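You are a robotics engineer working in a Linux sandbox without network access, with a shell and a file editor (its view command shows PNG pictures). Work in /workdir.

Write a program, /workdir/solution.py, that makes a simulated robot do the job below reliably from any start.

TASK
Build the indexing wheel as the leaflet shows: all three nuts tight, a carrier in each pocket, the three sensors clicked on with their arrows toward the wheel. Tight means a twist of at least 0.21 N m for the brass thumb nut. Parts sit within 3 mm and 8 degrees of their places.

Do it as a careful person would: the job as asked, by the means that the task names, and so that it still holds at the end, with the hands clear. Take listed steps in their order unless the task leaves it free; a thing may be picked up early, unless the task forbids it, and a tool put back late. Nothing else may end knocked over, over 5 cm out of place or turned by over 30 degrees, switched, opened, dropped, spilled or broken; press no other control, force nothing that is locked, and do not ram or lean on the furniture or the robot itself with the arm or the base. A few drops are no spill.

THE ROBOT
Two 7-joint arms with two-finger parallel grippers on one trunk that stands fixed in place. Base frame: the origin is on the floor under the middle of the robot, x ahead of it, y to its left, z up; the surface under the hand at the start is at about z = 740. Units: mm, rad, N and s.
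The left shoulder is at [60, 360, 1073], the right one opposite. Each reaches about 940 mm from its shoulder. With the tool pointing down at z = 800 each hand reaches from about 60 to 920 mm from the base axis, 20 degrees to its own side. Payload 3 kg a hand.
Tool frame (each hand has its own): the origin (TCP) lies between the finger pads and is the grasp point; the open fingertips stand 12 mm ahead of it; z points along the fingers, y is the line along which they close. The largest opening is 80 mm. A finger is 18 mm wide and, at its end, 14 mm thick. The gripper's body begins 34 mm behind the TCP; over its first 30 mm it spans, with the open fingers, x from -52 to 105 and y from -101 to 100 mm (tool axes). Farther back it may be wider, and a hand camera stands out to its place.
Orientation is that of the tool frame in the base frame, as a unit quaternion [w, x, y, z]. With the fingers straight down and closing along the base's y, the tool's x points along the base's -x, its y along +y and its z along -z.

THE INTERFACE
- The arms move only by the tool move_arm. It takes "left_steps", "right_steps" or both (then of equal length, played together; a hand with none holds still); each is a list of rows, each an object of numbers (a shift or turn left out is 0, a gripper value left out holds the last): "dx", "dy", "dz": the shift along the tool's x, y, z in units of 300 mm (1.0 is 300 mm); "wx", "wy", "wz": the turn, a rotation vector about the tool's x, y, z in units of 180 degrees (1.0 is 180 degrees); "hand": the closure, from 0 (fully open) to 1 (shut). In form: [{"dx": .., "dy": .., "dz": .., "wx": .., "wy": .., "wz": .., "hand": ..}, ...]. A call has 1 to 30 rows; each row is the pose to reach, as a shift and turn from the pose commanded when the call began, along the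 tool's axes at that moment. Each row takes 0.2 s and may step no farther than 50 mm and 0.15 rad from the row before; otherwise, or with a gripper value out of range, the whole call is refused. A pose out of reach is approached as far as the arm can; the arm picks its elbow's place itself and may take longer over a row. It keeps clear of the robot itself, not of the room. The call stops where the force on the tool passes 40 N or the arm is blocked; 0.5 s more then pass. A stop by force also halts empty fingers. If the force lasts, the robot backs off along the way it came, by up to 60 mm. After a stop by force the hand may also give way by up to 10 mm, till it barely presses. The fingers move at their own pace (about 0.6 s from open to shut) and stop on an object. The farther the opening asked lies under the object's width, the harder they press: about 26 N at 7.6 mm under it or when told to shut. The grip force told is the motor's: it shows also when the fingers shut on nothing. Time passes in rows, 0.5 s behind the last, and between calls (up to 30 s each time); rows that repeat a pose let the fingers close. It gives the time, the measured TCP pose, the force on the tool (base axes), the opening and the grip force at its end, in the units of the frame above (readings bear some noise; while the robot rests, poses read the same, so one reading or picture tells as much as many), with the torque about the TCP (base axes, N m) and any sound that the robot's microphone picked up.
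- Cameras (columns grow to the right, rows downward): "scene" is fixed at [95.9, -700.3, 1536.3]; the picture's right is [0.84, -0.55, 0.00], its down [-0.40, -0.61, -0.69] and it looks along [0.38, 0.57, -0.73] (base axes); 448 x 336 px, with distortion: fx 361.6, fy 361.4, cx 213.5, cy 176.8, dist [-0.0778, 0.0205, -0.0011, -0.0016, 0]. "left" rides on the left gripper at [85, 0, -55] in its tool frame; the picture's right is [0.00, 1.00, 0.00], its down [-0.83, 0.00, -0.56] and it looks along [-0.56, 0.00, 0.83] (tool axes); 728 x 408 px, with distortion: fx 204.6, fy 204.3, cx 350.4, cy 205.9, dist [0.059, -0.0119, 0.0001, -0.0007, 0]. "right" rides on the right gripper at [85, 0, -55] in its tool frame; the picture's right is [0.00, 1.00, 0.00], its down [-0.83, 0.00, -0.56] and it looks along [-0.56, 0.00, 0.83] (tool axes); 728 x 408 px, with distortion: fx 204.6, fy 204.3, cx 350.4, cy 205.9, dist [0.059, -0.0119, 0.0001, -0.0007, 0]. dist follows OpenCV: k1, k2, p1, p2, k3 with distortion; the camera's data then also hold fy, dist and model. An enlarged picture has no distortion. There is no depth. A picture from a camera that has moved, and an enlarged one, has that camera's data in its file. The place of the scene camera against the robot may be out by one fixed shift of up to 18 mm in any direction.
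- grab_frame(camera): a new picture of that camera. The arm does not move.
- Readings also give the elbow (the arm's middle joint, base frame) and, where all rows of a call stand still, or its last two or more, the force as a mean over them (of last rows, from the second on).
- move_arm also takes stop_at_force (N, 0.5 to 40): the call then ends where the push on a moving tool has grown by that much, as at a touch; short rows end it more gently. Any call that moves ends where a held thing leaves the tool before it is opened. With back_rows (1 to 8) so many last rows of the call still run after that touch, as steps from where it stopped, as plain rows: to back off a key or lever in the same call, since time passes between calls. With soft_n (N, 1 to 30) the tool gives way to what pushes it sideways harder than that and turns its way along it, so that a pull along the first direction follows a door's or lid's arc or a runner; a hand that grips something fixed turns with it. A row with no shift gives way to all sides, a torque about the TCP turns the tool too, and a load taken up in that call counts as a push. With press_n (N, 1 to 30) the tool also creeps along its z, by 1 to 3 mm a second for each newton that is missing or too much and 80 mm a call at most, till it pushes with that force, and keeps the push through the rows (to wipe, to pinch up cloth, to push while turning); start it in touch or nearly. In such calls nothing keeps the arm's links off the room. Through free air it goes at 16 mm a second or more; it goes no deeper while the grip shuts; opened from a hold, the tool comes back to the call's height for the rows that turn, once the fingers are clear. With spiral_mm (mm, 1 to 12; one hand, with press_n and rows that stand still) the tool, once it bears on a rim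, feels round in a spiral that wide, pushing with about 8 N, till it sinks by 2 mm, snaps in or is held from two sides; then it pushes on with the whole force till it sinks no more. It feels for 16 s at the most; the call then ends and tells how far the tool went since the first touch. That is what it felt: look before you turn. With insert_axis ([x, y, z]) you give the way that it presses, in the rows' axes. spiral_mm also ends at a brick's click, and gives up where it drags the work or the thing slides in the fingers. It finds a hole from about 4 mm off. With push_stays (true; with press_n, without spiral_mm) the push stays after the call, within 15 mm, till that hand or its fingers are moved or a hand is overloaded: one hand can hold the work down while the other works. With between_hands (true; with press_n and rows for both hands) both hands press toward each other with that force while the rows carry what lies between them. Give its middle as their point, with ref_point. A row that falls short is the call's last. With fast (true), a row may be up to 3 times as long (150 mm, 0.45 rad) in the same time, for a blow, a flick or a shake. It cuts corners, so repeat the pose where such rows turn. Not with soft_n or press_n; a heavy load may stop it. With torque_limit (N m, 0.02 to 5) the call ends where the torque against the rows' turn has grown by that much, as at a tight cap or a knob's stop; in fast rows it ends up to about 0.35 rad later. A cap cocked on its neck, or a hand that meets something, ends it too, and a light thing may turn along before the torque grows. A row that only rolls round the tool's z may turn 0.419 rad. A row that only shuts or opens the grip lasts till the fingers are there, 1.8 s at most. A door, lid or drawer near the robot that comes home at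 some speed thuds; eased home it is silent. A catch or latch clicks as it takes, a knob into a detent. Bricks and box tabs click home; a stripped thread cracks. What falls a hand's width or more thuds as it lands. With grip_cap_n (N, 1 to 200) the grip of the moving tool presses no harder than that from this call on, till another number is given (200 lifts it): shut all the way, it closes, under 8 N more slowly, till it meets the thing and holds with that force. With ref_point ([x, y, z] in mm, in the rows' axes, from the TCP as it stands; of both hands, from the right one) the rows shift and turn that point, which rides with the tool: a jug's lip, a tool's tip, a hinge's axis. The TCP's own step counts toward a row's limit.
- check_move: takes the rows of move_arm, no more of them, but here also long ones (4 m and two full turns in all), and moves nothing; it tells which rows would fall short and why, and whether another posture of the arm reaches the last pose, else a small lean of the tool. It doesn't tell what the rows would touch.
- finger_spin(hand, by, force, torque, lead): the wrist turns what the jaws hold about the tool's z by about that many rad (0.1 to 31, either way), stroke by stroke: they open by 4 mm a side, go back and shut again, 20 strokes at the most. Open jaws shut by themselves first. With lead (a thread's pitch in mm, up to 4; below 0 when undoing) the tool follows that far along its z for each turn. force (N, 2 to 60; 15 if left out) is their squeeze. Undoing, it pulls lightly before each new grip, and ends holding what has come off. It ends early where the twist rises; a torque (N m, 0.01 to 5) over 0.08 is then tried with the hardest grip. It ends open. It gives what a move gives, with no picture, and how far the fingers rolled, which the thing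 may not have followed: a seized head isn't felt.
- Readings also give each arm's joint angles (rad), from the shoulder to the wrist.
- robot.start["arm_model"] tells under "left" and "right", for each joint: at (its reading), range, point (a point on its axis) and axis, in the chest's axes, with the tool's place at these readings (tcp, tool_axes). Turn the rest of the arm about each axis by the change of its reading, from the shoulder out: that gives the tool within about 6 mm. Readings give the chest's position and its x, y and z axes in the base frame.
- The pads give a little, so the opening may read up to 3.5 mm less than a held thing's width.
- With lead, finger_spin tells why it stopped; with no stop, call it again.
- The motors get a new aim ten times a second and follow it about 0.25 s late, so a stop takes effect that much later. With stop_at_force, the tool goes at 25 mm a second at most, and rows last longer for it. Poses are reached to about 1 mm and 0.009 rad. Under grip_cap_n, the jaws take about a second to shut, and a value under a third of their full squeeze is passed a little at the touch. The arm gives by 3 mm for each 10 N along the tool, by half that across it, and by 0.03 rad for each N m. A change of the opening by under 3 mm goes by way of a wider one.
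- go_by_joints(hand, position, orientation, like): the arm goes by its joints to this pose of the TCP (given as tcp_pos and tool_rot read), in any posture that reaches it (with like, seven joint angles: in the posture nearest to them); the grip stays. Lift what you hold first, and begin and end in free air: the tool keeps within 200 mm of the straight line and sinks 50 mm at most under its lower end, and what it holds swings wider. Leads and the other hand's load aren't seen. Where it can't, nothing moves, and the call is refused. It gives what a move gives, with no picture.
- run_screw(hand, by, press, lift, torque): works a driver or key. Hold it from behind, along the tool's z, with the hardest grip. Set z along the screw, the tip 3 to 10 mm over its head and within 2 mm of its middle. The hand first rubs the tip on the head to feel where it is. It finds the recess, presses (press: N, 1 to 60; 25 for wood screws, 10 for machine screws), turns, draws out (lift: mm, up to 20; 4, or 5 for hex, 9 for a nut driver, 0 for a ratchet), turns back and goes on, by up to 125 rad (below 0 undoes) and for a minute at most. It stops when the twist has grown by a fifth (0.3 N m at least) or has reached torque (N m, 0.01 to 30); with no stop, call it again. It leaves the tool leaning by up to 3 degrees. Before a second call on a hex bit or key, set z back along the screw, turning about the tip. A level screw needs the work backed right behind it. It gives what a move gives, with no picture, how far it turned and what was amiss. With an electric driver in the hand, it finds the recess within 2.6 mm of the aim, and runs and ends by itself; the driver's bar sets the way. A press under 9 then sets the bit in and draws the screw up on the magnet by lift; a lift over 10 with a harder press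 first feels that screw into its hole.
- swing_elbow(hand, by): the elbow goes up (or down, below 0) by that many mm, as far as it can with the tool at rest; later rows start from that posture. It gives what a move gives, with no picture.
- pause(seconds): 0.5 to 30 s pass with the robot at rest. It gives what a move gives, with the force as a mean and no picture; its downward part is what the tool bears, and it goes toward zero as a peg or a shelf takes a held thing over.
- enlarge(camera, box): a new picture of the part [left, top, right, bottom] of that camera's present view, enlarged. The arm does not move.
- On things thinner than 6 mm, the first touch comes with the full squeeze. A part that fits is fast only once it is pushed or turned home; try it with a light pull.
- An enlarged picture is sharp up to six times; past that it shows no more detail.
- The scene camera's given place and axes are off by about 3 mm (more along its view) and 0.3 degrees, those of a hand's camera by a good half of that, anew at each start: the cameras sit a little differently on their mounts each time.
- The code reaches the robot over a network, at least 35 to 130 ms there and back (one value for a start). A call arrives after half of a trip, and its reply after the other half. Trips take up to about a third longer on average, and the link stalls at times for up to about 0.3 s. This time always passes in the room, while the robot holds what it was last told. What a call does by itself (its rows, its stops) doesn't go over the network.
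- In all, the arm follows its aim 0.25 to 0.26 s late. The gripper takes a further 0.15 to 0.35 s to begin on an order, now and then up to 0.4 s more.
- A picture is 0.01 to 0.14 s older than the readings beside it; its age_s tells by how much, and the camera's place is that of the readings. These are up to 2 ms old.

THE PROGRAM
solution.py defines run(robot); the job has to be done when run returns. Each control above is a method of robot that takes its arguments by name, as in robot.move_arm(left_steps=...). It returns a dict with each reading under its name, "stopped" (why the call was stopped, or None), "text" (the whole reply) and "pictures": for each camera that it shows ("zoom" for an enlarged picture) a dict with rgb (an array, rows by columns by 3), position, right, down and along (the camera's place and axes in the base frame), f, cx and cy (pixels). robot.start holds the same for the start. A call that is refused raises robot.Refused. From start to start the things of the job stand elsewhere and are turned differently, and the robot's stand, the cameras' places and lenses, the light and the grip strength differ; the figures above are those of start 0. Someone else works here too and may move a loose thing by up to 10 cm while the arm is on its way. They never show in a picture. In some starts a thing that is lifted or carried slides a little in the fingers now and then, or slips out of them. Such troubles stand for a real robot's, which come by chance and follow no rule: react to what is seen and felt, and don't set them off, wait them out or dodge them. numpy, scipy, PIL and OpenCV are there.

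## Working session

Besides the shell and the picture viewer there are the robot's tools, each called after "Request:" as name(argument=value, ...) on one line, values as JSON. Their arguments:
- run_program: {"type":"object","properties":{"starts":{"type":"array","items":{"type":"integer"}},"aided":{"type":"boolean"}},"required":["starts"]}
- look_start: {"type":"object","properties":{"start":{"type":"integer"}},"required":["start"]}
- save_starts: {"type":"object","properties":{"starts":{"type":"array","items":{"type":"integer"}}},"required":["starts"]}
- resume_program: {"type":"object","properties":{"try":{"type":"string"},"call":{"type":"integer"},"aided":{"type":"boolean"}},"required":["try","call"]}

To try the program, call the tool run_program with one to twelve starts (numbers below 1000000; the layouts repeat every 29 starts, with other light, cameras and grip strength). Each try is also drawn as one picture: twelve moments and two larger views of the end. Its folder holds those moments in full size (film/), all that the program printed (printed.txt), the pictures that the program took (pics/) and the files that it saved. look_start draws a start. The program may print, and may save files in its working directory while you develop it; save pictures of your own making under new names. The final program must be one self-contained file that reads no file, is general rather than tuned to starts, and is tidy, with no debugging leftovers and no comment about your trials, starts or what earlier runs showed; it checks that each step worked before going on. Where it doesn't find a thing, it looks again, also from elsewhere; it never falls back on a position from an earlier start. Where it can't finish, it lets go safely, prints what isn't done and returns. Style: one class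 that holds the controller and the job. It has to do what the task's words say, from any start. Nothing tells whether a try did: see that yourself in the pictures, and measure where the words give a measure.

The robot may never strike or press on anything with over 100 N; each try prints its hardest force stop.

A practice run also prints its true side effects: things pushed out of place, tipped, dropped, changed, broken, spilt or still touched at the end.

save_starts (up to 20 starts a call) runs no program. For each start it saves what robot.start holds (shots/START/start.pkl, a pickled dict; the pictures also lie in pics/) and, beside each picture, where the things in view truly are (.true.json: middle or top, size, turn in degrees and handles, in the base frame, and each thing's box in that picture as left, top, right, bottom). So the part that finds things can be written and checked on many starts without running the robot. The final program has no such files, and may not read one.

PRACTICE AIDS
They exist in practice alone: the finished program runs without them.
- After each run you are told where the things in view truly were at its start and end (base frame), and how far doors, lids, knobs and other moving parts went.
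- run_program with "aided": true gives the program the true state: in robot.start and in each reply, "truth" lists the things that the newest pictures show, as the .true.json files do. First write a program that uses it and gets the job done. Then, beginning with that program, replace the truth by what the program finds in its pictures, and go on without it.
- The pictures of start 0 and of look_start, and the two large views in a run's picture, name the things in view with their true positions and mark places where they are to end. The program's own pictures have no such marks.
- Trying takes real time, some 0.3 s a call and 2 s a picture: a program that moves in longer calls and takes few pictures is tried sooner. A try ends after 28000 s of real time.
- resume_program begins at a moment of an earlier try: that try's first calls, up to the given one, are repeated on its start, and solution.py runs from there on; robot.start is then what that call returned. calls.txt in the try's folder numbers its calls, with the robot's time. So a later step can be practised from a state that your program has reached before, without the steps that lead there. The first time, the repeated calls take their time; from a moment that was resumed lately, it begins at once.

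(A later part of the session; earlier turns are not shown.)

Request:
run_program(starts=[0,2,3,7,8,9,11,13,18,22,24,27])

```text
start 0: the program ran to its end; ended at 1384 s after 837 calls; force stops 1, the hardest at 40 N; side effects: none; picture: runs/028_start0/film.png
truly, at the start (base frame, mm): white spacer middle [320.0, 278.0, 748.0], turned 74.0 degrees; white spacer middle [399.0, 444.0, 748.0], turned 84.0 degrees; white spacer middle [341.0, -154.0, 748.0], turned 139.0 degrees; white spacer middle [279.0, 319.0, 748.0], turned 119.0 degrees; curved guide rail middle [430.0, -167.0, 745.0], turned 139.0 degrees; curved guide rail middle [420.0, 260.0, 745.0], turned -176.0 degrees; green thrust ring middle [291.0, -59.0, 745.0], turned 26.0 degrees; purple star wheel middle [521.0, 226.0, 748.0], turned 175.0 degrees; purple star wheel middle [526.0, 417.0, 748.0], turned 37.0 degrees; steel clamp collar middle [398.0, 365.0, 744.0], turned -117.0 degrees; white test carrier middle [457.0, -285.0, 763.0], turned 7.0 degrees; white test carrier middle [340.0, -414.0, 763.0], turned -157.0 degrees; white test carrier middle [664.0, -369.0, 763.0], turned -152.0 degrees; white test carrier middle [510.0, -437.0, 763.0], turned -42.0 degrees; brass thumb nut middle [303.0, -224.0, 748.0], turned -178.0 degrees; brass thumb nut middle [318.0, 209.0, 748.0], turned -79.0 degrees
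truly, at the end (base frame, mm): white spacer middle [497.0, -46.0, 794.0], turned 43.0 degrees; white spacer middle [497.0, 86.0, 794.0], turned 10.0 degrees; white spacer middle [403.0, -46.0, 794.0], turned 122.0 degrees; curved guide rail middle [451.0, -53.0, 807.0], turned -90.0 degrees; curved guide rail middle [451.0, 94.0, 807.0], turned 90.0 degrees; green thrust ring middle [451.0, -32.0, 791.0], turned -98.0 degrees; purple star wheel middle [521.0, 226.0, 748.0], turned 175.0 degrees; purple star wheel middle [526.0, 417.0, 748.0], turned 37.0 degrees; steel clamp collar middle [398.0, 365.0, 744.0], turned -117.0 degrees; white test carrier middle [457.0, -285.0, 763.0], turned 7.0 degrees; white test carrier middle [340.0, -414.0, 763.0], turned -157.0 degrees; white test carrier middle [664.0, -369.0, 763.0], turned -152.0 degrees; white test carrier middle [510.0, -437.0, 763.0], turned -42.0 degrees; brass thumb nut middle [496.0, -46.0, 820.0], turned -116.0 degrees; brass thumb nut middle [252.0, 205.0, 748.0], turned 93.0 degrees; orange photo eye middle [664.0, -303.0, 756.0], turned 119.0 degrees
gave up 8 no hand can get at the ring
fitted 8 sim 1384 real 3115 ['#5REMARK', '#5TROUBLE', '#8TROUBLE', '#8EXAMINE', '#8DRAG', '#8EXAMINE', '#8TROUBLE', '#8EXAMINE', '#8TROUBLE', '#8EXAMINE', '#8TROUBLE', '#8EXAMINE', '#8TROUBLE', '#8EXAMINE', '#8TROUBLE', '#8EXAMINE', '#8TROUBLE', '#8EXAMINE', '#8TROUBLE', '#8EXAMINE']

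start 2: the program ran to its end; ended at 2064 s after 1369 calls; force stops 0; side effects: none; picture: runs/028_start2/film.png
truly, at the start (base frame, mm): white spacer middle [359.0, -118.0, 748.0], turned -105.0 degrees; white spacer middle [483.0, 375.0, 748.0], turned -63.0 degrees; white spacer middle [551.0, -207.0, 748.0], turned -142.0 degrees; white spacer middle [271.0, 132.0, 748.0], turned -145.0 degrees; curved guide rail middle [406.0, -380.0, 745.0], turned 77.0 degrees; curved guide rail middle [411.0, 225.0, 745.0], turned 86.0 degrees; green thrust ring middle [334.0, 398.0, 745.0], turned 83.0 degrees; purple star wheel middle [574.0, 227.0, 748.0], turned -78.0 degrees; purple star wheel middle [609.0, 383.0, 748.0], turned -131.0 degrees; steel clamp collar middle [463.0, 471.0, 744.0], turned -42.0 degrees; white test carrier middle [276.0, -195.0, 763.0], turned -135.0 degrees; white test carrier middle [270.0, -10.0, 763.0], turned 54.0 degrees; white test carrier middle [421.0, -158.0, 763.0], turned 31.0 degrees; white test carrier middle [557.0, -143.0, 763.0], turned -17.0 degrees; brass thumb nut middle [489.0, -181.0, 748.0], turned -26.0 degrees; brass thumb nut middle [295.0, 265.0, 748.0], turned -17.0 degrees
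truly, at the end (base frame, mm): white spacer middle [497.0, -46.0, 794.0], turned -107.0 degrees; white spacer middle [404.0, -47.0, 794.0], turned 158.0 degrees; white spacer middle [495.0, 86.0, 794.0], turned -85.0 degrees; curved guide rail middle [449.0, 94.0, 807.0], turned 90.0 degrees; curved guide rail middle [451.0, -54.0, 807.0], turned -90.0 degrees; purple star wheel middle [450.0, 20.0, 821.0], turned -180.0 degrees; purple star wheel middle [449.0, 20.0, 804.0], turned -180.0 degrees; steel clamp collar middle [449.0, 21.0, 833.0], turned 178.0 degrees; white test carrier middle [449.0, 68.0, 809.0], turned -104.0 degrees; white test carrier middle [498.0, 20.0, 809.0], turned 94.0 degrees; white test carrier middle [449.0, -27.0, 809.0], turned -119.0 degrees; white test carrier middle [401.0, 20.0, 809.0], turned 62.0 degrees; brass thumb nut middle [449.0, 20.0, 845.0], turned -111.0 degrees; brass thumb nut middle [403.0, 86.0, 820.0], turned -51.0 degrees; brass thumb nut middle [496.0, -46.0, 820.0], turned -132.0 degrees; orange photo eye middle [356.0, -10.0, 802.0], turned -90.0 degrees
fitted 20 sim 2064 real 3292 ['#1REMARK', '#1DROP', '#1TROUBLE', '#8SHIFT', '#12DROP', '#12TROUBLE', '#12EXAMINE', '#13SPIRAL', '#13AGAIN', '#15REMARK', '#15DROP', '#15TROUBLE', '#15EXAMINE', '#15EXAMINE', '#15EXAMINE', '#15SHIFT', '#15EXAMINE', '#15SHIFT', '#15EXAMINE', '#15SPIRAL']

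start 3: the program ran to its end; ended at 1901 s after 1331 calls; force stops 0; side effects: none; picture: runs/028_start3/film.png
truly, at the start (base frame, mm): white spacer middle [421.0, -364.0, 748.0], turned 116.0 degrees; white spacer middle [305.0, 175.0, 748.0], turned -16.0 degrees; white spacer middle [441.0, -236.0, 748.0], turned 141.0 degrees; white spacer middle [300.0, 112.0, 748.0], turned 164.0 degrees; curved guide rail middle [429.0, -166.0, 745.0], turned 67.0 degrees; curved guide rail middle [403.0, 228.0, 745.0], turned 120.0 degrees; green thrust ring middle [334.0, 13.0, 745.0], turned 117.0 degrees; purple star wheel middle [593.0, 223.0, 748.0], turned -75.0 degrees; purple star wheel middle [376.0, 384.0, 748.0], turned 61.0 degrees; steel clamp collar middle [563.0, 388.0, 744.0], turned 110.0 degrees; white test carrier middle [301.0, -260.0, 763.0], turned -159.0 degrees; white test carrier middle [698.0, -289.0, 763.0], turned -139.0 degrees; white test carrier middle [376.0, -270.0, 763.0], turned 12.0 degrees; white test carrier middle [552.0, -239.0, 763.0], turned -19.0 degrees; brass thumb nut middle [299.0, -185.0, 748.0], turned 37.0 degrees; brass thumb nut middle [511.0, 377.0, 748.0], turned -170.0 degrees
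truly, at the end (base frame, mm): white spacer middle [453.0, -45.0, 794.0], turned 101.0 degrees; white spacer middle [546.0, 86.0, 794.0], turned 43.0 degrees; white spacer middle [546.0, -47.0, 794.0], turned 171.0 degrees; curved guide rail middle [499.0, -54.0, 807.0], turned -91.0 degrees; curved guide rail middle [500.0, 94.0, 807.0], turned 89.0 degrees; purple star wheel middle [500.0, 20.0, 821.0], turned -92.0 degrees; purple star wheel middle [500.0, 20.0, 804.0], turned -1.0 degrees; steel clamp collar middle [500.0, 21.0, 833.0], turned 62.0 degrees; white test carrier middle [453.0, 22.0, 809.0], turned -51.0 degrees; white test carrier middle [500.0, -28.0, 809.0], turned -94.0 degrees; white test carrier middle [547.0, 20.0, 809.0], turned 13.0 degrees; white test carrier middle [501.0, 68.0, 809.0], turned -149.0 degrees; brass thumb nut middle [546.0, -46.0, 820.0], turned 7.0 degrees; brass thumb nut middle [454.0, 87.0, 820.0], turned 121.0 degrees; brass thumb nut middle [500.0, 20.0, 845.0], turned 68.0 degrees; orange photo eye middle [406.0, 51.0, 802.0], turned -90.0 degrees
fitted 20 sim 1901 real 3040 ['#3SPIRAL', '#9AGAIN', '#10SPIRAL', '#13SPIRAL', '#14DROP', '#14TROUBLE', '#14EXAMINE', '#14EXAMINE', '#14EXAMINE', '#14SHIFT', '#14EXAMINE', '#14EXAMINE', '#14SHIFT', '#14EXAMINE', '#15SPIRAL', '#16REMARK', '#16DROP', '#16TROUBLE', '#16EXAMINE', '#16EXAMINE']

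start 7: the program ran to its end; ended at 1847 s after 1310 calls; force stops 0; side effects: none; picture: runs/028_start7/film.png
truly, at the start (base frame, mm): white spacer middle [602.0, -300.0, 748.0], turned 21.0 degrees; white spacer middle [485.0, 244.0, 748.0], turned 141.0 degrees; white spacer middle [353.0, -184.0, 748.0], turned -2.0 degrees; white spacer middle [348.0, -116.0, 748.0], turned 41.0 degrees; curved guide rail middle [456.0, -174.0, 745.0], turned -75.0 degrees; curved guide rail middle [398.0, 302.0, 745.0], turned -173.0 degrees; green thrust ring middle [369.0, 166.0, 745.0], turned 152.0 degrees; purple star wheel middle [595.0, 210.0, 748.0], turned -70.0 degrees; purple star wheel middle [566.0, 424.0, 748.0], turned 148.0 degrees; steel clamp collar middle [379.0, 441.0, 744.0], turned -65.0 degrees; white test carrier middle [297.0, -137.0, 763.0], turned 165.0 degrees; white test carrier middle [410.0, -454.0, 763.0], turned 120.0 degrees; white test carrier middle [601.0, -200.0, 763.0], turned -15.0 degrees; white test carrier middle [479.0, -249.0, 763.0], turned -89.0 degrees; brass thumb nut middle [300.0, -363.0, 748.0], turned -172.0 degrees; brass thumb nut middle [292.0, 359.0, 748.0], turned -91.0 degrees
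truly, at the end (base frame, mm): white spacer middle [454.0, 86.0, 794.0], turned 67.0 degrees; white spacer middle [547.0, 86.0, 794.0], turned 170.0 degrees; white spacer middle [546.0, -46.0, 794.0], turned 145.0 degrees; curved guide rail middle [500.0, -54.0, 807.0], turned -90.0 degrees; curved guide rail middle [500.0, 94.0, 807.0], turned 90.0 degrees; purple star wheel middle [500.0, 20.0, 821.0], turned -91.0 degrees; purple star wheel middle [500.0, 20.0, 804.0], turned 179.0 degrees; steel clamp collar middle [500.0, 21.0, 833.0], turned -138.0 degrees; white test carrier middle [548.0, 20.0, 809.0], turned 134.0 degrees; white test carrier middle [500.0, -29.0, 809.0], turned 156.0 degrees; white test carrier middle [452.0, 19.0, 809.0], turned 61.0 degrees; white test carrier middle [500.0, 69.0, 809.0], turned -59.0 degrees; brass thumb nut middle [546.0, -46.0, 820.0], turned -142.0 degrees; brass thumb nut middle [453.0, 87.0, 820.0], turned -141.0 degrees; brass thumb nut middle [500.0, 20.0, 845.0], turned -150.0 degrees; orange photo eye middle [406.0, 50.0, 802.0], turned -90.0 degrees
fitted 20 sim 1847 real 3076 ['#2REMARK', '#2DROP', '#2TROUBLE', '#2EXAMINE', '#6REMARK', '#6DROP', '#6TROUBLE', '#6EXAMINE', '#6SPIRAL', '#7REMARK', '#7DROP', '#7TROUBLE', '#7EXAMINE', '#11REMARK', '#11DROP', '#11TROUBLE', '#13SPIRAL', '#14DROP', '#14TROUBLE', '#14EXAMINE']

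start 8: the program ran to its end; ended at 1001 s after 565 calls; force stops 0; side effects: none; picture: runs/028_start8/film.png
truly, at the start (base frame, mm): white spacer middle [340.0, 16.0, 748.0], turned -65.0 degrees; white spacer middle [325.0, 143.0, 748.0], turned -134.0 degrees; white spacer middle [655.0, -70.0, 748.0], turned -166.0 degrees; white spacer middle [314.0, 93.0, 748.0], turned -41.0 degrees; curved guide rail middle [420.0, -141.0, 745.0], turned -76.0 degrees; curved guide rail middle [415.0, 170.0, 745.0], turned 79.0 degrees; green thrust ring middle [375.0, 368.0, 745.0], turned 121.0 degrees; purple star wheel middle [595.0, 223.0, 748.0], turned -80.0 degrees; purple star wheel middle [703.0, 383.0, 748.0], turned 100.0 degrees; steel clamp collar middle [440.0, 448.0, 744.0], turned 175.0 degrees; white test carrier middle [579.0, -281.0, 763.0], turned 161.0 degrees; white test carrier middle [541.0, -409.0, 763.0], turned -137.0 degrees; white test carrier middle [604.0, -143.0, 763.0], turned -131.0 degrees; white test carrier middle [544.0, -220.0, 763.0], turned 82.0 degrees; brass thumb nut middle [513.0, -342.0, 748.0], turned 81.0 degrees; brass thumb nut middle [381.0, 282.0, 748.0], turned -35.0 degrees
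truly, at the end (base frame, mm): white spacer middle [340.0, 16.0, 748.0], turned -65.0 degrees; white spacer middle [547.0, 86.0, 794.0], turned -73.0 degrees; white spacer middle [655.0, -70.0, 748.0], turned -166.0 degrees; white spacer middle [374.0, 77.0, 748.0], turned -34.0 degrees; curved guide rail middle [420.0, -141.0, 745.0], turned -76.0 degrees; curved guide rail middle [415.0, 170.0, 745.0], turned 79.0 degrees; green thrust ring middle [375.0, 368.0, 745.0], turned 121.0 degrees; purple star wheel middle [595.0, 223.0, 748.0], turned -80.0 degrees; purple star wheel middle [703.0, 383.0, 748.0], turned 100.0 degrees; steel clamp collar middle [440.0, 448.0, 744.0], turned 175.0 degrees; white test carrier middle [579.0, -281.0, 763.0], turned 161.0 degrees; white test carrier middle [541.0, -409.0, 763.0], turned -137.0 degrees; white test carrier middle [604.0, -143.0, 763.0], turned -131.0 degrees; white test carrier middle [544.0, -220.0, 763.0], turned 82.0 degrees; brass thumb nut middle [513.0, -342.0, 748.0], turned 81.0 degrees; brass thumb nut middle [381.0, 282.0, 748.0], turned -35.0 degrees
gave up 1 no hand can get at the fallen spacer
fitted 1 sim 1000 real 1439 ['#1DROP', '#1TROUBLE', '#1EXAMINE', '#1TROUBLE', '#1EXAMINE', '#1TROUBLE', '#1EXAMINE', '#1TROUBLE', '#1EXAMINE', '#1TROUBLE', '#1EXAMINE', '#1TROUBLE', '#1EXAMINE', '#1TROUBLE', '#1EXAMINE', '#1EXAMINE', '#1EXAMINE', '#1TROUBLE', '#1EXAMINE', '#1TROUBLE']

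start 9: the program ran to its end; ended at 2310 s after 1561 calls; force stops 0; side effects: none; picture: runs/028_start9/film.png
truly, at the start (base frame, mm): white spacer middle [525.0, -358.0, 748.0], turned -119.0 degrees; white spacer middle [293.0, 148.0, 748.0], turned 157.0 degrees; white spacer middle [293.0, -215.0, 748.0], turned -82.0 degrees; white spacer middle [468.0, 194.0, 748.0], turned -125.0 degrees; curved guide rail middle [400.0, -151.0, 745.0], turned -81.0 degrees; curved guide rail middle [348.0, 117.0, 745.0], turned 1.0 degrees; green thrust ring middle [288.0, 33.0, 745.0], turned -139.0 degrees; purple star wheel middle [594.0, 214.0, 748.0], turned -64.0 degrees; purple star wheel middle [642.0, 418.0, 748.0], turned -162.0 degrees; steel clamp collar middle [322.0, 266.0, 744.0], turned 151.0 degrees; white test carrier middle [594.0, -409.0, 763.0], turned 160.0 degrees; white test carrier middle [314.0, -291.0, 763.0], turned 128.0 degrees; white test carrier middle [337.0, -48.0, 763.0], turned -91.0 degrees; white test carrier middle [588.0, -219.0, 763.0], turned -100.0 degrees; brass thumb nut middle [407.0, -264.0, 748.0], turned -103.0 degrees; brass thumb nut middle [413.0, 298.0, 748.0], turned 15.0 degrees
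truly, at the end (base frame, mm): white spacer middle [453.0, -47.0, 794.0], turned -89.0 degrees; white spacer middle [545.0, -46.0, 794.0], turned 115.0 degrees; white spacer middle [453.0, 86.0, 794.0], turned -52.0 degrees; white spacer middle [545.0, 86.0, 794.0], turned -87.0 degrees; curved guide rail middle [499.0, 94.0, 807.0], turned 90.0 degrees; curved guide rail middle [500.0, -54.0, 807.0], turned -90.0 degrees; green thrust ring middle [499.0, 20.0, 791.0], turned 170.0 degrees; purple star wheel middle [499.0, 20.0, 804.0], turned -91.0 degrees; purple star wheel middle [499.0, 20.0, 821.0], turned 179.0 degrees; steel clamp collar middle [499.0, 20.0, 833.0], turned 98.0 degrees; white test carrier middle [499.0, -27.0, 809.0], turned 127.0 degrees; white test carrier middle [498.0, 69.0, 809.0], turned 175.0 degrees; white test carrier middle [547.0, 20.0, 809.0], turned -91.0 degrees; white test carrier middle [452.0, 21.0, 809.0], turned -34.0 degrees; brass thumb nut middle [453.0, 86.0, 820.0], turned -77.0 degrees; brass thumb nut middle [546.0, -46.0, 820.0], turned -30.0 degrees
fitted 20 sim 2310 real 3609 ['#0DROP', '#0TROUBLE', '#0EXAMINE', '#0EXAMINE', '#0SHIFT', '#0EXAMINE', '#0SHIFT', '#1REMARK', '#1TROUBLE', '#5SHIFT', '#5REMARK', '#5DROP', '#5TROUBLE', '#5SHIFT', '#5REMARK', '#5TROUBLE', '#11REMARK', '#11DROP', '#11TROUBLE', '#11REMARK']

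start 11: the program ran to its end; ended at 1752 s after 1186 calls; force stops 1, the hardest at 40 N; side effects: none; picture: runs/028_start11/film.png
truly, at the start (base frame, mm): white spacer middle [398.0, -251.0, 748.0], turned 105.0 degrees; white spacer middle [335.0, 358.0, 748.0], turned -99.0 degrees; white spacer middle [345.0, 60.0, 748.0], turned 110.0 degrees; white spacer middle [382.0, 371.0, 748.0], turned 74.0 degrees; curved guide rail middle [603.0, -188.0, 745.0], turned -9.0 degrees; curved guide rail middle [402.0, 211.0, 745.0], turned 94.0 degrees; green thrust ring middle [386.0, 317.0, 745.0], turned -90.0 degrees; purple star wheel middle [595.0, 210.0, 748.0], turned -70.0 degrees; purple star wheel middle [523.0, 362.0, 748.0], turned 76.0 degrees; steel clamp collar middle [647.0, 350.0, 744.0], turned 138.0 degrees; white test carrier middle [422.0, -178.0, 763.0], turned 11.0 degrees; white test carrier middle [558.0, -295.0, 763.0], turned 27.0 degrees; white test carrier middle [522.0, -443.0, 763.0], turned 121.0 degrees; white test carrier middle [362.0, -421.0, 763.0], turned 43.0 degrees; brass thumb nut middle [306.0, 13.0, 748.0], turned -180.0 degrees; brass thumb nut middle [283.0, 86.0, 748.0], turned -176.0 degrees
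truly, at the end (base frame, mm): white spacer middle [452.0, -46.0, 794.0], turned 119.0 degrees; white spacer middle [546.0, -47.0, 794.0], turned -131.0 degrees; white spacer middle [453.0, 86.0, 794.0], turned -160.0 degrees; white spacer middle [545.0, 86.0, 794.0], turned 15.0 degrees; curved guide rail middle [499.0, 94.0, 807.0], turned 90.0 degrees; curved guide rail middle [500.0, -53.0, 807.0], turned -90.0 degrees; green thrust ring middle [500.0, 20.0, 791.0], turned -117.0 degrees; purple star wheel middle [499.0, 20.0, 821.0], turned -91.0 degrees; purple star wheel middle [499.0, 20.0, 804.0], turned -1.0 degrees; steel clamp collar middle [499.0, 20.0, 833.0], turned 87.0 degrees; white test carrier middle [500.0, 68.0, 809.0], turned 41.0 degrees; white test carrier middle [451.0, 21.0, 809.0], turned 117.0 degrees; white test carrier middle [500.0, -27.0, 809.0], turned -179.0 degrees; white test carrier middle [547.0, 21.0, 809.0], turned 73.0 degrees; brass thumb nut middle [453.0, 87.0, 820.0], turned -146.0 degrees; brass thumb nut middle [546.0, -46.0, 820.0], turned -172.0 degrees
fitted 20 sim 1751 real 2998 ['#2TROUBLE', '#5REMARK', '#5DROP', '#5TROUBLE', '#5AGAIN', '#5AGAIN', '#5SPIRAL', '#8REMARK', '#8DROP', '#8TROUBLE', '#8AGAIN', '#8AGAIN', '#8SPIRAL', '#12SPIRAL', '#13SPIRAL', '#15SPIRAL', '#17REMARK', '#17DROP', '#17TROUBLE', '#17EXAMINE']

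start 13: the program ran to its end; ended at 2520 s after 1758 calls; force stops 0; side effects: none; picture: runs/028_start13/film.png
truly, at the start (base frame, mm): white spacer middle [543.0, -144.0, 748.0], turned 106.0 degrees; white spacer middle [350.0, 86.0, 748.0], turned 173.0 degrees; white spacer middle [455.0, -244.0, 748.0], turned 31.0 degrees; white spacer middle [311.0, 78.0, 748.0], turned -47.0 degrees; curved guide rail middle [321.0, -12.0, 745.0], turned 152.0 degrees; curved guide rail middle [345.0, 220.0, 745.0], turned -116.0 degrees; green thrust ring middle [459.0, 387.0, 745.0], turned 66.0 degrees; purple star wheel middle [575.0, 206.0, 748.0], turned -77.0 degrees; purple star wheel middle [565.0, 366.0, 748.0], turned -167.0 degrees; steel clamp collar middle [449.0, 212.0, 744.0], turned 103.0 degrees; white test carrier middle [363.0, -436.0, 763.0], turned -76.0 degrees; white test carrier middle [421.0, -149.0, 763.0], turned -13.0 degrees; white test carrier middle [359.0, -291.0, 763.0], turned -87.0 degrees; white test carrier middle [351.0, -197.0, 763.0], turned 22.0 degrees; brass thumb nut middle [563.0, -316.0, 748.0], turned 98.0 degrees; brass thumb nut middle [313.0, 391.0, 748.0], turned 137.0 degrees
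truly, at the end (base frame, mm): white spacer middle [453.0, 86.0, 794.0], turned 120.0 degrees; white spacer middle [546.0, 85.0, 794.0], turned 172.0 degrees; white spacer middle [546.0, -47.0, 794.0], turned 105.0 degrees; curved guide rail middle [499.0, -55.0, 807.0], turned -90.0 degrees; curved guide rail middle [500.0, 93.0, 807.0], turned 90.0 degrees; green thrust ring middle [499.0, 19.0, 791.0], turned 22.0 degrees; purple star wheel middle [500.0, 19.0, 821.0], turned -92.0 degrees; purple star wheel middle [500.0, 19.0, 804.0], turned 179.0 degrees; steel clamp collar middle [499.0, 19.0, 833.0], turned 82.0 degrees; white test carrier middle [548.0, 18.0, 809.0], turned -47.0 degrees; white test carrier middle [499.0, -29.0, 809.0], turned 2.0 degrees; white test carrier middle [452.0, 19.0, 809.0], turned -9.0 degrees; white test carrier middle [501.0, 68.0, 809.0], turned 42.0 degrees; brass thumb nut middle [454.0, 86.0, 820.0], turned 100.0 degrees; brass thumb nut middle [500.0, 19.0, 845.0], turned 4.0 degrees; brass thumb nut middle [546.0, -47.0, 820.0], turned 122.0 degrees
gave up 18 no sensor is to be seen
fitted 18 sim 2520 real 3807 ['#0REMARK', '#0DROP', '#0TROUBLE', '#2TROUBLE', '#6REMARK', '#6DROP', '#6TROUBLE', '#6EXAMINE', '#12SHIFT', '#12REMARK', '#12DROP', '#12TROUBLE', '#12EXAMINE', '#12SHIFT', '#12EXAMINE', '#13DROP', '#13TROUBLE', '#13EXAMINE', '#13EXAMINE', '#14SPIRAL']

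start 18: the program ran to its end; ended at 1540 s after 1130 calls; force stops 0; side effects: none; picture: runs/028_start18/film.png
truly, at the start (base frame, mm): white spacer middle [669.0, -268.0, 748.0], turned 92.0 degrees; white spacer middle [444.0, 212.0, 748.0], turned -154.0 degrees; white spacer middle [437.0, 1.0, 748.0], turned -15.0 degrees; white spacer middle [419.0, -120.0, 748.0], turned -133.0 degrees; curved guide rail middle [519.0, -359.0, 745.0], turned -39.0 degrees; curved guide rail middle [415.0, 328.0, 745.0], turned 11.0 degrees; green thrust ring middle [529.0, 249.0, 745.0], turned 13.0 degrees; purple star wheel middle [695.0, 210.0, 748.0], turned -71.0 degrees; purple star wheel middle [685.0, 380.0, 748.0], turned 49.0 degrees; steel clamp collar middle [552.0, 387.0, 744.0], turned -138.0 degrees; white test carrier middle [799.0, -268.0, 763.0], turned -110.0 degrees; white test carrier middle [721.0, -231.0, 763.0], turned -180.0 degrees; white test carrier middle [403.0, -183.0, 763.0], turned 73.0 degrees; white test carrier middle [665.0, -155.0, 763.0], turned -29.0 degrees; brass thumb nut middle [544.0, -190.0, 748.0], turned -44.0 degrees; brass thumb nut middle [403.0, 139.0, 748.0], turned -68.0 degrees
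truly, at the end (base frame, mm): white spacer middle [646.0, -46.0, 794.0], turned 120.0 degrees; white spacer middle [645.0, 87.0, 794.0], turned 114.0 degrees; white spacer middle [552.0, -46.0, 794.0], turned -149.0 degrees; curved guide rail middle [599.0, -53.0, 807.0], turned -90.0 degrees; curved guide rail middle [599.0, 94.0, 807.0], turned 90.0 degrees; green thrust ring middle [599.0, 21.0, 791.0], turned -9.0 degrees; purple star wheel middle [599.0, 21.0, 821.0], turned -92.0 degrees; purple star wheel middle [599.0, 21.0, 804.0], turned -1.0 degrees; steel clamp collar middle [599.0, 21.0, 833.0], turned 171.0 degrees; white test carrier middle [552.0, 21.0, 809.0], turned -125.0 degrees; white test carrier middle [600.0, -28.0, 809.0], turned -150.0 degrees; white test carrier middle [647.0, 21.0, 809.0], turned 61.0 degrees; white test carrier middle [600.0, 68.0, 809.0], turned 1.0 degrees; brass thumb nut middle [645.0, -46.0, 820.0], turned -56.0 degrees; brass thumb nut middle [553.0, 87.0, 820.0], turned -93.0 degrees; brass thumb nut middle [599.0, 21.0, 845.0], turned 120.0 degrees
fitted 20 sim 1540 real 2625 ['#0DROP', '#0TROUBLE', '#0EXAMINE', '#5REMARK', '#5DROP', '#5TROUBLE', '#7SPIRAL', '#8REMARK', '#8DROP', '#8TROUBLE', '#12DROP', '#12TROUBLE', '#12EXAMINE', '#13SPIRAL', '#15SPIRAL', '#18REMARK', '#18DROP', '#18TROUBLE', '#18EXAMINE']

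start 22: the program ran to its end; ended at 4722 s after 2902 calls; force stops 0; side effects: iw puck0 on the floor; picture: runs/028_start22/film.png
truly, at the start (base frame, mm): white spacer middle [580.0, -328.0, 748.0], turned 25.0 degrees; white spacer middle [406.0, -80.0, 748.0], turned -79.0 degrees; white spacer middle [705.0, -255.0, 748.0], turned -44.0 degrees; white spacer middle [476.0, 436.0, 748.0], turned -72.0 degrees; curved guide rail middle [452.0, -131.0, 745.0], turned -92.0 degrees; curved guide rail middle [588.0, 248.0, 745.0], turned 131.0 degrees; green thrust ring middle [515.0, 378.0, 745.0], turned -78.0 degrees; purple star wheel middle [747.0, 275.0, 748.0], turned -6.0 degrees; purple star wheel middle [721.0, 421.0, 748.0], turned 67.0 degrees; steel clamp collar middle [453.0, 368.0, 744.0], turned -136.0 degrees; white test carrier middle [497.0, -262.0, 763.0], turned 34.0 degrees; white test carrier middle [620.0, -456.0, 763.0], turned -92.0 degrees; white test carrier middle [755.0, -151.0, 763.0], turned -30.0 degrees; white test carrier middle [441.0, -377.0, 763.0], turned 152.0 degrees; brass thumb nut middle [615.0, -216.0, 748.0], turned 67.0 degrees; brass thumb nut middle [398.0, 431.0, 748.0], turned 150.0 degrees
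truly, at the end (base frame, mm): white spacer middle [552.0, -45.0, 794.0], turned 57.0 degrees; white spacer middle [646.0, -45.0, 794.0], turned -49.0 degrees; white spacer middle [553.0, 86.0, 794.0], turned -94.0 degrees; white spacer middle [645.0, 87.0, 794.0], turned -40.0 degrees; curved guide rail middle [600.0, -53.0, 807.0], turned -90.0 degrees; curved guide rail middle [600.0, 94.0, 807.0], turned 90.0 degrees; green thrust ring middle [600.0, 21.0, 791.0], turned -114.0 degrees; purple star wheel middle [599.0, 21.0, 804.0], turned -1.0 degrees; purple star wheel middle [599.0, 21.0, 821.0], turned 88.0 degrees; steel clamp collar middle [599.0, 21.0, 833.0], turned -162.0 degrees; white test carrier middle [135.0, 309.0, 18.0], turned 86.0 degrees; white test carrier middle [601.0, 68.0, 809.0], turned -32.0 degrees; white test carrier middle [600.0, -28.0, 809.0], turned -92.0 degrees; white test carrier middle [647.0, 21.0, 809.0], turned -161.0 degrees; brass thumb nut middle [599.0, 21.0, 845.0], turned -2.0 degrees; brass thumb nut middle [646.0, -46.0, 820.0], turned 107.0 degrees
gave up 16 no carrier is to be seen
fitted 16 sim 4722 real 6838 ['#0TROUBLE', '#1DROP', '#1TROUBLE', '#3REMARK', '#3TROUBLE', '#3EXAMINE', '#3EXAMINE', '#3EXAMINE', '#3EXAMINE', '#3SHIFT', '#3SPIRAL', '#4REMARK', '#4DROP', '#4TROUBLE', '#5REMARK', '#5TROUBLE', '#6SPIRAL', '#8REMARK', '#8DROP', '#8TROUBLE']

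start 24: the program ran to its end; ended at 2776 s after 1871 calls; force stops 0; side effects: iw puck2 on the floor; picture: runs/028_start24/film.png
truly, at the start (base frame, mm): white spacer middle [363.0, -365.0, 748.0], turned -118.0 degrees; white spacer middle [267.0, 360.0, 748.0], turned -142.0 degrees; white spacer middle [578.0, -278.0, 748.0], turned 170.0 degrees; white spacer middle [297.0, 123.0, 748.0], turned 29.0 degrees; curved guide rail middle [358.0, -290.0, 745.0], turned 100.0 degrees; curved guide rail middle [257.0, 17.0, 745.0], turned 2.0 degrees; green thrust ring middle [294.0, 212.0, 745.0], turned -169.0 degrees; purple star wheel middle [538.0, 222.0, 748.0], turned -82.0 degrees; purple star wheel middle [598.0, 388.0, 748.0], turned -64.0 degrees; steel clamp collar middle [333.0, 367.0, 744.0], turned -72.0 degrees; white test carrier middle [483.0, -259.0, 763.0], turned 58.0 degrees; white test carrier middle [542.0, -439.0, 763.0], turned -98.0 degrees; white test carrier middle [237.0, -116.0, 763.0], turned -86.0 degrees; white test carrier middle [370.0, -202.0, 763.0], turned 66.0 degrees; brass thumb nut middle [482.0, -155.0, 748.0], turned 150.0 degrees; brass thumb nut middle [415.0, 234.0, 748.0], turned -19.0 degrees
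truly, at the end (base frame, mm): white spacer middle [403.0, 86.0, 794.0], turned 143.0 degrees; white spacer middle [495.0, -46.0, 794.0], turned -146.0 degrees; white spacer middle [495.0, 86.0, 794.0], turned 59.0 degrees; curved guide rail middle [450.0, 93.0, 807.0], turned 90.0 degrees; curved guide rail middle [449.0, -53.0, 807.0], turned -90.0 degrees; purple star wheel middle [449.0, 20.0, 804.0], turned -91.0 degrees; purple star wheel middle [449.0, 20.0, 821.0], turned -91.0 degrees; white test carrier middle [450.0, 69.0, 809.0], turned 102.0 degrees; white test carrier middle [450.0, -28.0, 809.0], turned -128.0 degrees; white test carrier middle [349.0, -59.0, 18.0], turned -89.0 degrees; white test carrier middle [497.0, 20.0, 809.0], turned -9.0 degrees; brass thumb nut middle [449.0, 20.0, 845.0], turned 82.0 degrees; brass thumb nut middle [403.0, 86.0, 820.0], turned -51.0 degrees; brass thumb nut middle [496.0, -47.0, 820.0], turned 35.0 degrees; orange photo eye middle [303.0, -232.0, 756.0], turned -150.0 degrees; orange photo eye middle [677.0, -286.0, 756.0], turned -1.0 degrees
gave up 16 no carrier is to be seen
fitted 16 sim 2776 real 4627 ['#3REMARK', '#3TROUBLE', '#4TROUBLE', '#5SHIFT', '#5DROP', '#5TROUBLE', '#5DRAG', '#11REMARK', '#11DROP', '#11TROUBLE', '#13REMARK', '#13DROP', '#13TROUBLE', '#13EXAMINE', '#13EXAMINE', '#13EXAMINE', '#13EXAMINE', '#13SHIFT', '#13EXAMINE', '#13SHIFT']

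start 27: the program ran to its end; ended at 2334 s after 1628 calls; force stops 0; side effects: none; picture: runs/028_start27/film.png
truly, at the start (base frame, mm): white spacer middle [415.0, -112.0, 748.0], turned -22.0 degrees; white spacer middle [396.0, 321.0, 748.0], turned 120.0 degrees; white spacer middle [450.0, -184.0, 748.0], turned 96.0 degrees; white spacer middle [546.0, 311.0, 748.0], turned 143.0 degrees; curved guide rail middle [548.0, -171.0, 745.0], turned 159.0 degrees; curved guide rail middle [447.0, 235.0, 745.0], turned 83.0 degrees; green thrust ring middle [331.0, 127.0, 745.0], turned 18.0 degrees; purple star wheel middle [595.0, 210.0, 748.0], turned -70.0 degrees; purple star wheel middle [702.0, 376.0, 748.0], turned 67.0 degrees; steel clamp collar middle [473.0, 410.0, 744.0], turned -101.0 degrees; white test carrier middle [333.0, -3.0, 763.0], turned -165.0 degrees; white test carrier middle [577.0, -354.0, 763.0], turned -139.0 degrees; white test carrier middle [675.0, 60.0, 763.0], turned -176.0 degrees; white test carrier middle [603.0, -275.0, 763.0], turned 155.0 degrees; brass thumb nut middle [341.0, -112.0, 748.0], turned -108.0 degrees; brass thumb nut middle [348.0, 226.0, 748.0], turned 134.0 degrees
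truly, at the end (base frame, mm): white spacer middle [453.0, 86.0, 794.0], turned 34.0 degrees; white spacer middle [545.0, -46.0, 794.0], turned 133.0 degrees; white spacer middle [452.0, -45.0, 794.0], turned 79.0 degrees; white spacer middle [546.0, 86.0, 794.0], turned 157.0 degrees; curved guide rail middle [499.0, -54.0, 807.0], turned -90.0 degrees; curved guide rail middle [499.0, 94.0, 807.0], turned 90.0 degrees; green thrust ring middle [499.0, 20.0, 791.0], turned 155.0 degrees; purple star wheel middle [499.0, 20.0, 821.0], turned -92.0 degrees; purple star wheel middle [499.0, 20.0, 804.0], turned -2.0 degrees; steel clamp collar middle [499.0, 20.0, 833.0], turned -163.0 degrees; white test carrier middle [547.0, 19.0, 809.0], turned -151.0 degrees; white test carrier middle [498.0, -27.0, 809.0], turned 82.0 degrees; white test carrier middle [499.0, 68.0, 809.0], turned 154.0 degrees; white test carrier middle [451.0, 21.0, 809.0], turned 9.0 degrees; brass thumb nut middle [545.0, -46.0, 820.0], turned -104.0 degrees; brass thumb nut middle [499.0, 20.0, 845.0], turned 27.0 degrees
fitted 20 sim 2334 real 3721 ['#0REMARK', '#0DROP', '#0TROUBLE', '#3DROP', '#3TROUBLE', '#3EXAMINE', '#3EXAMINE', '#3EXAMINE', '#3EXAMINE', '#4TROUBLE', '#5DROP', '#5TROUBLE', '#8DROP', '#8TROUBLE', '#9REMARK', '#9DROP', '#9TROUBLE', '#11REMARK', '#11DROP', '#11TROUBLE']
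```

```bash
cd /workdir && ls && wc -l src/*.py
```

```text
dev
pics
runs
shots
solution.py
src
src_012
src_018
src_022
src_023
src_026
src_028
start0
v
  222 src/a_head.py
  205 src/b_model.py
  137 src/c_kinds.py
  233 src/d_find.py
  745 src/e_builder.py
 1542 total
```

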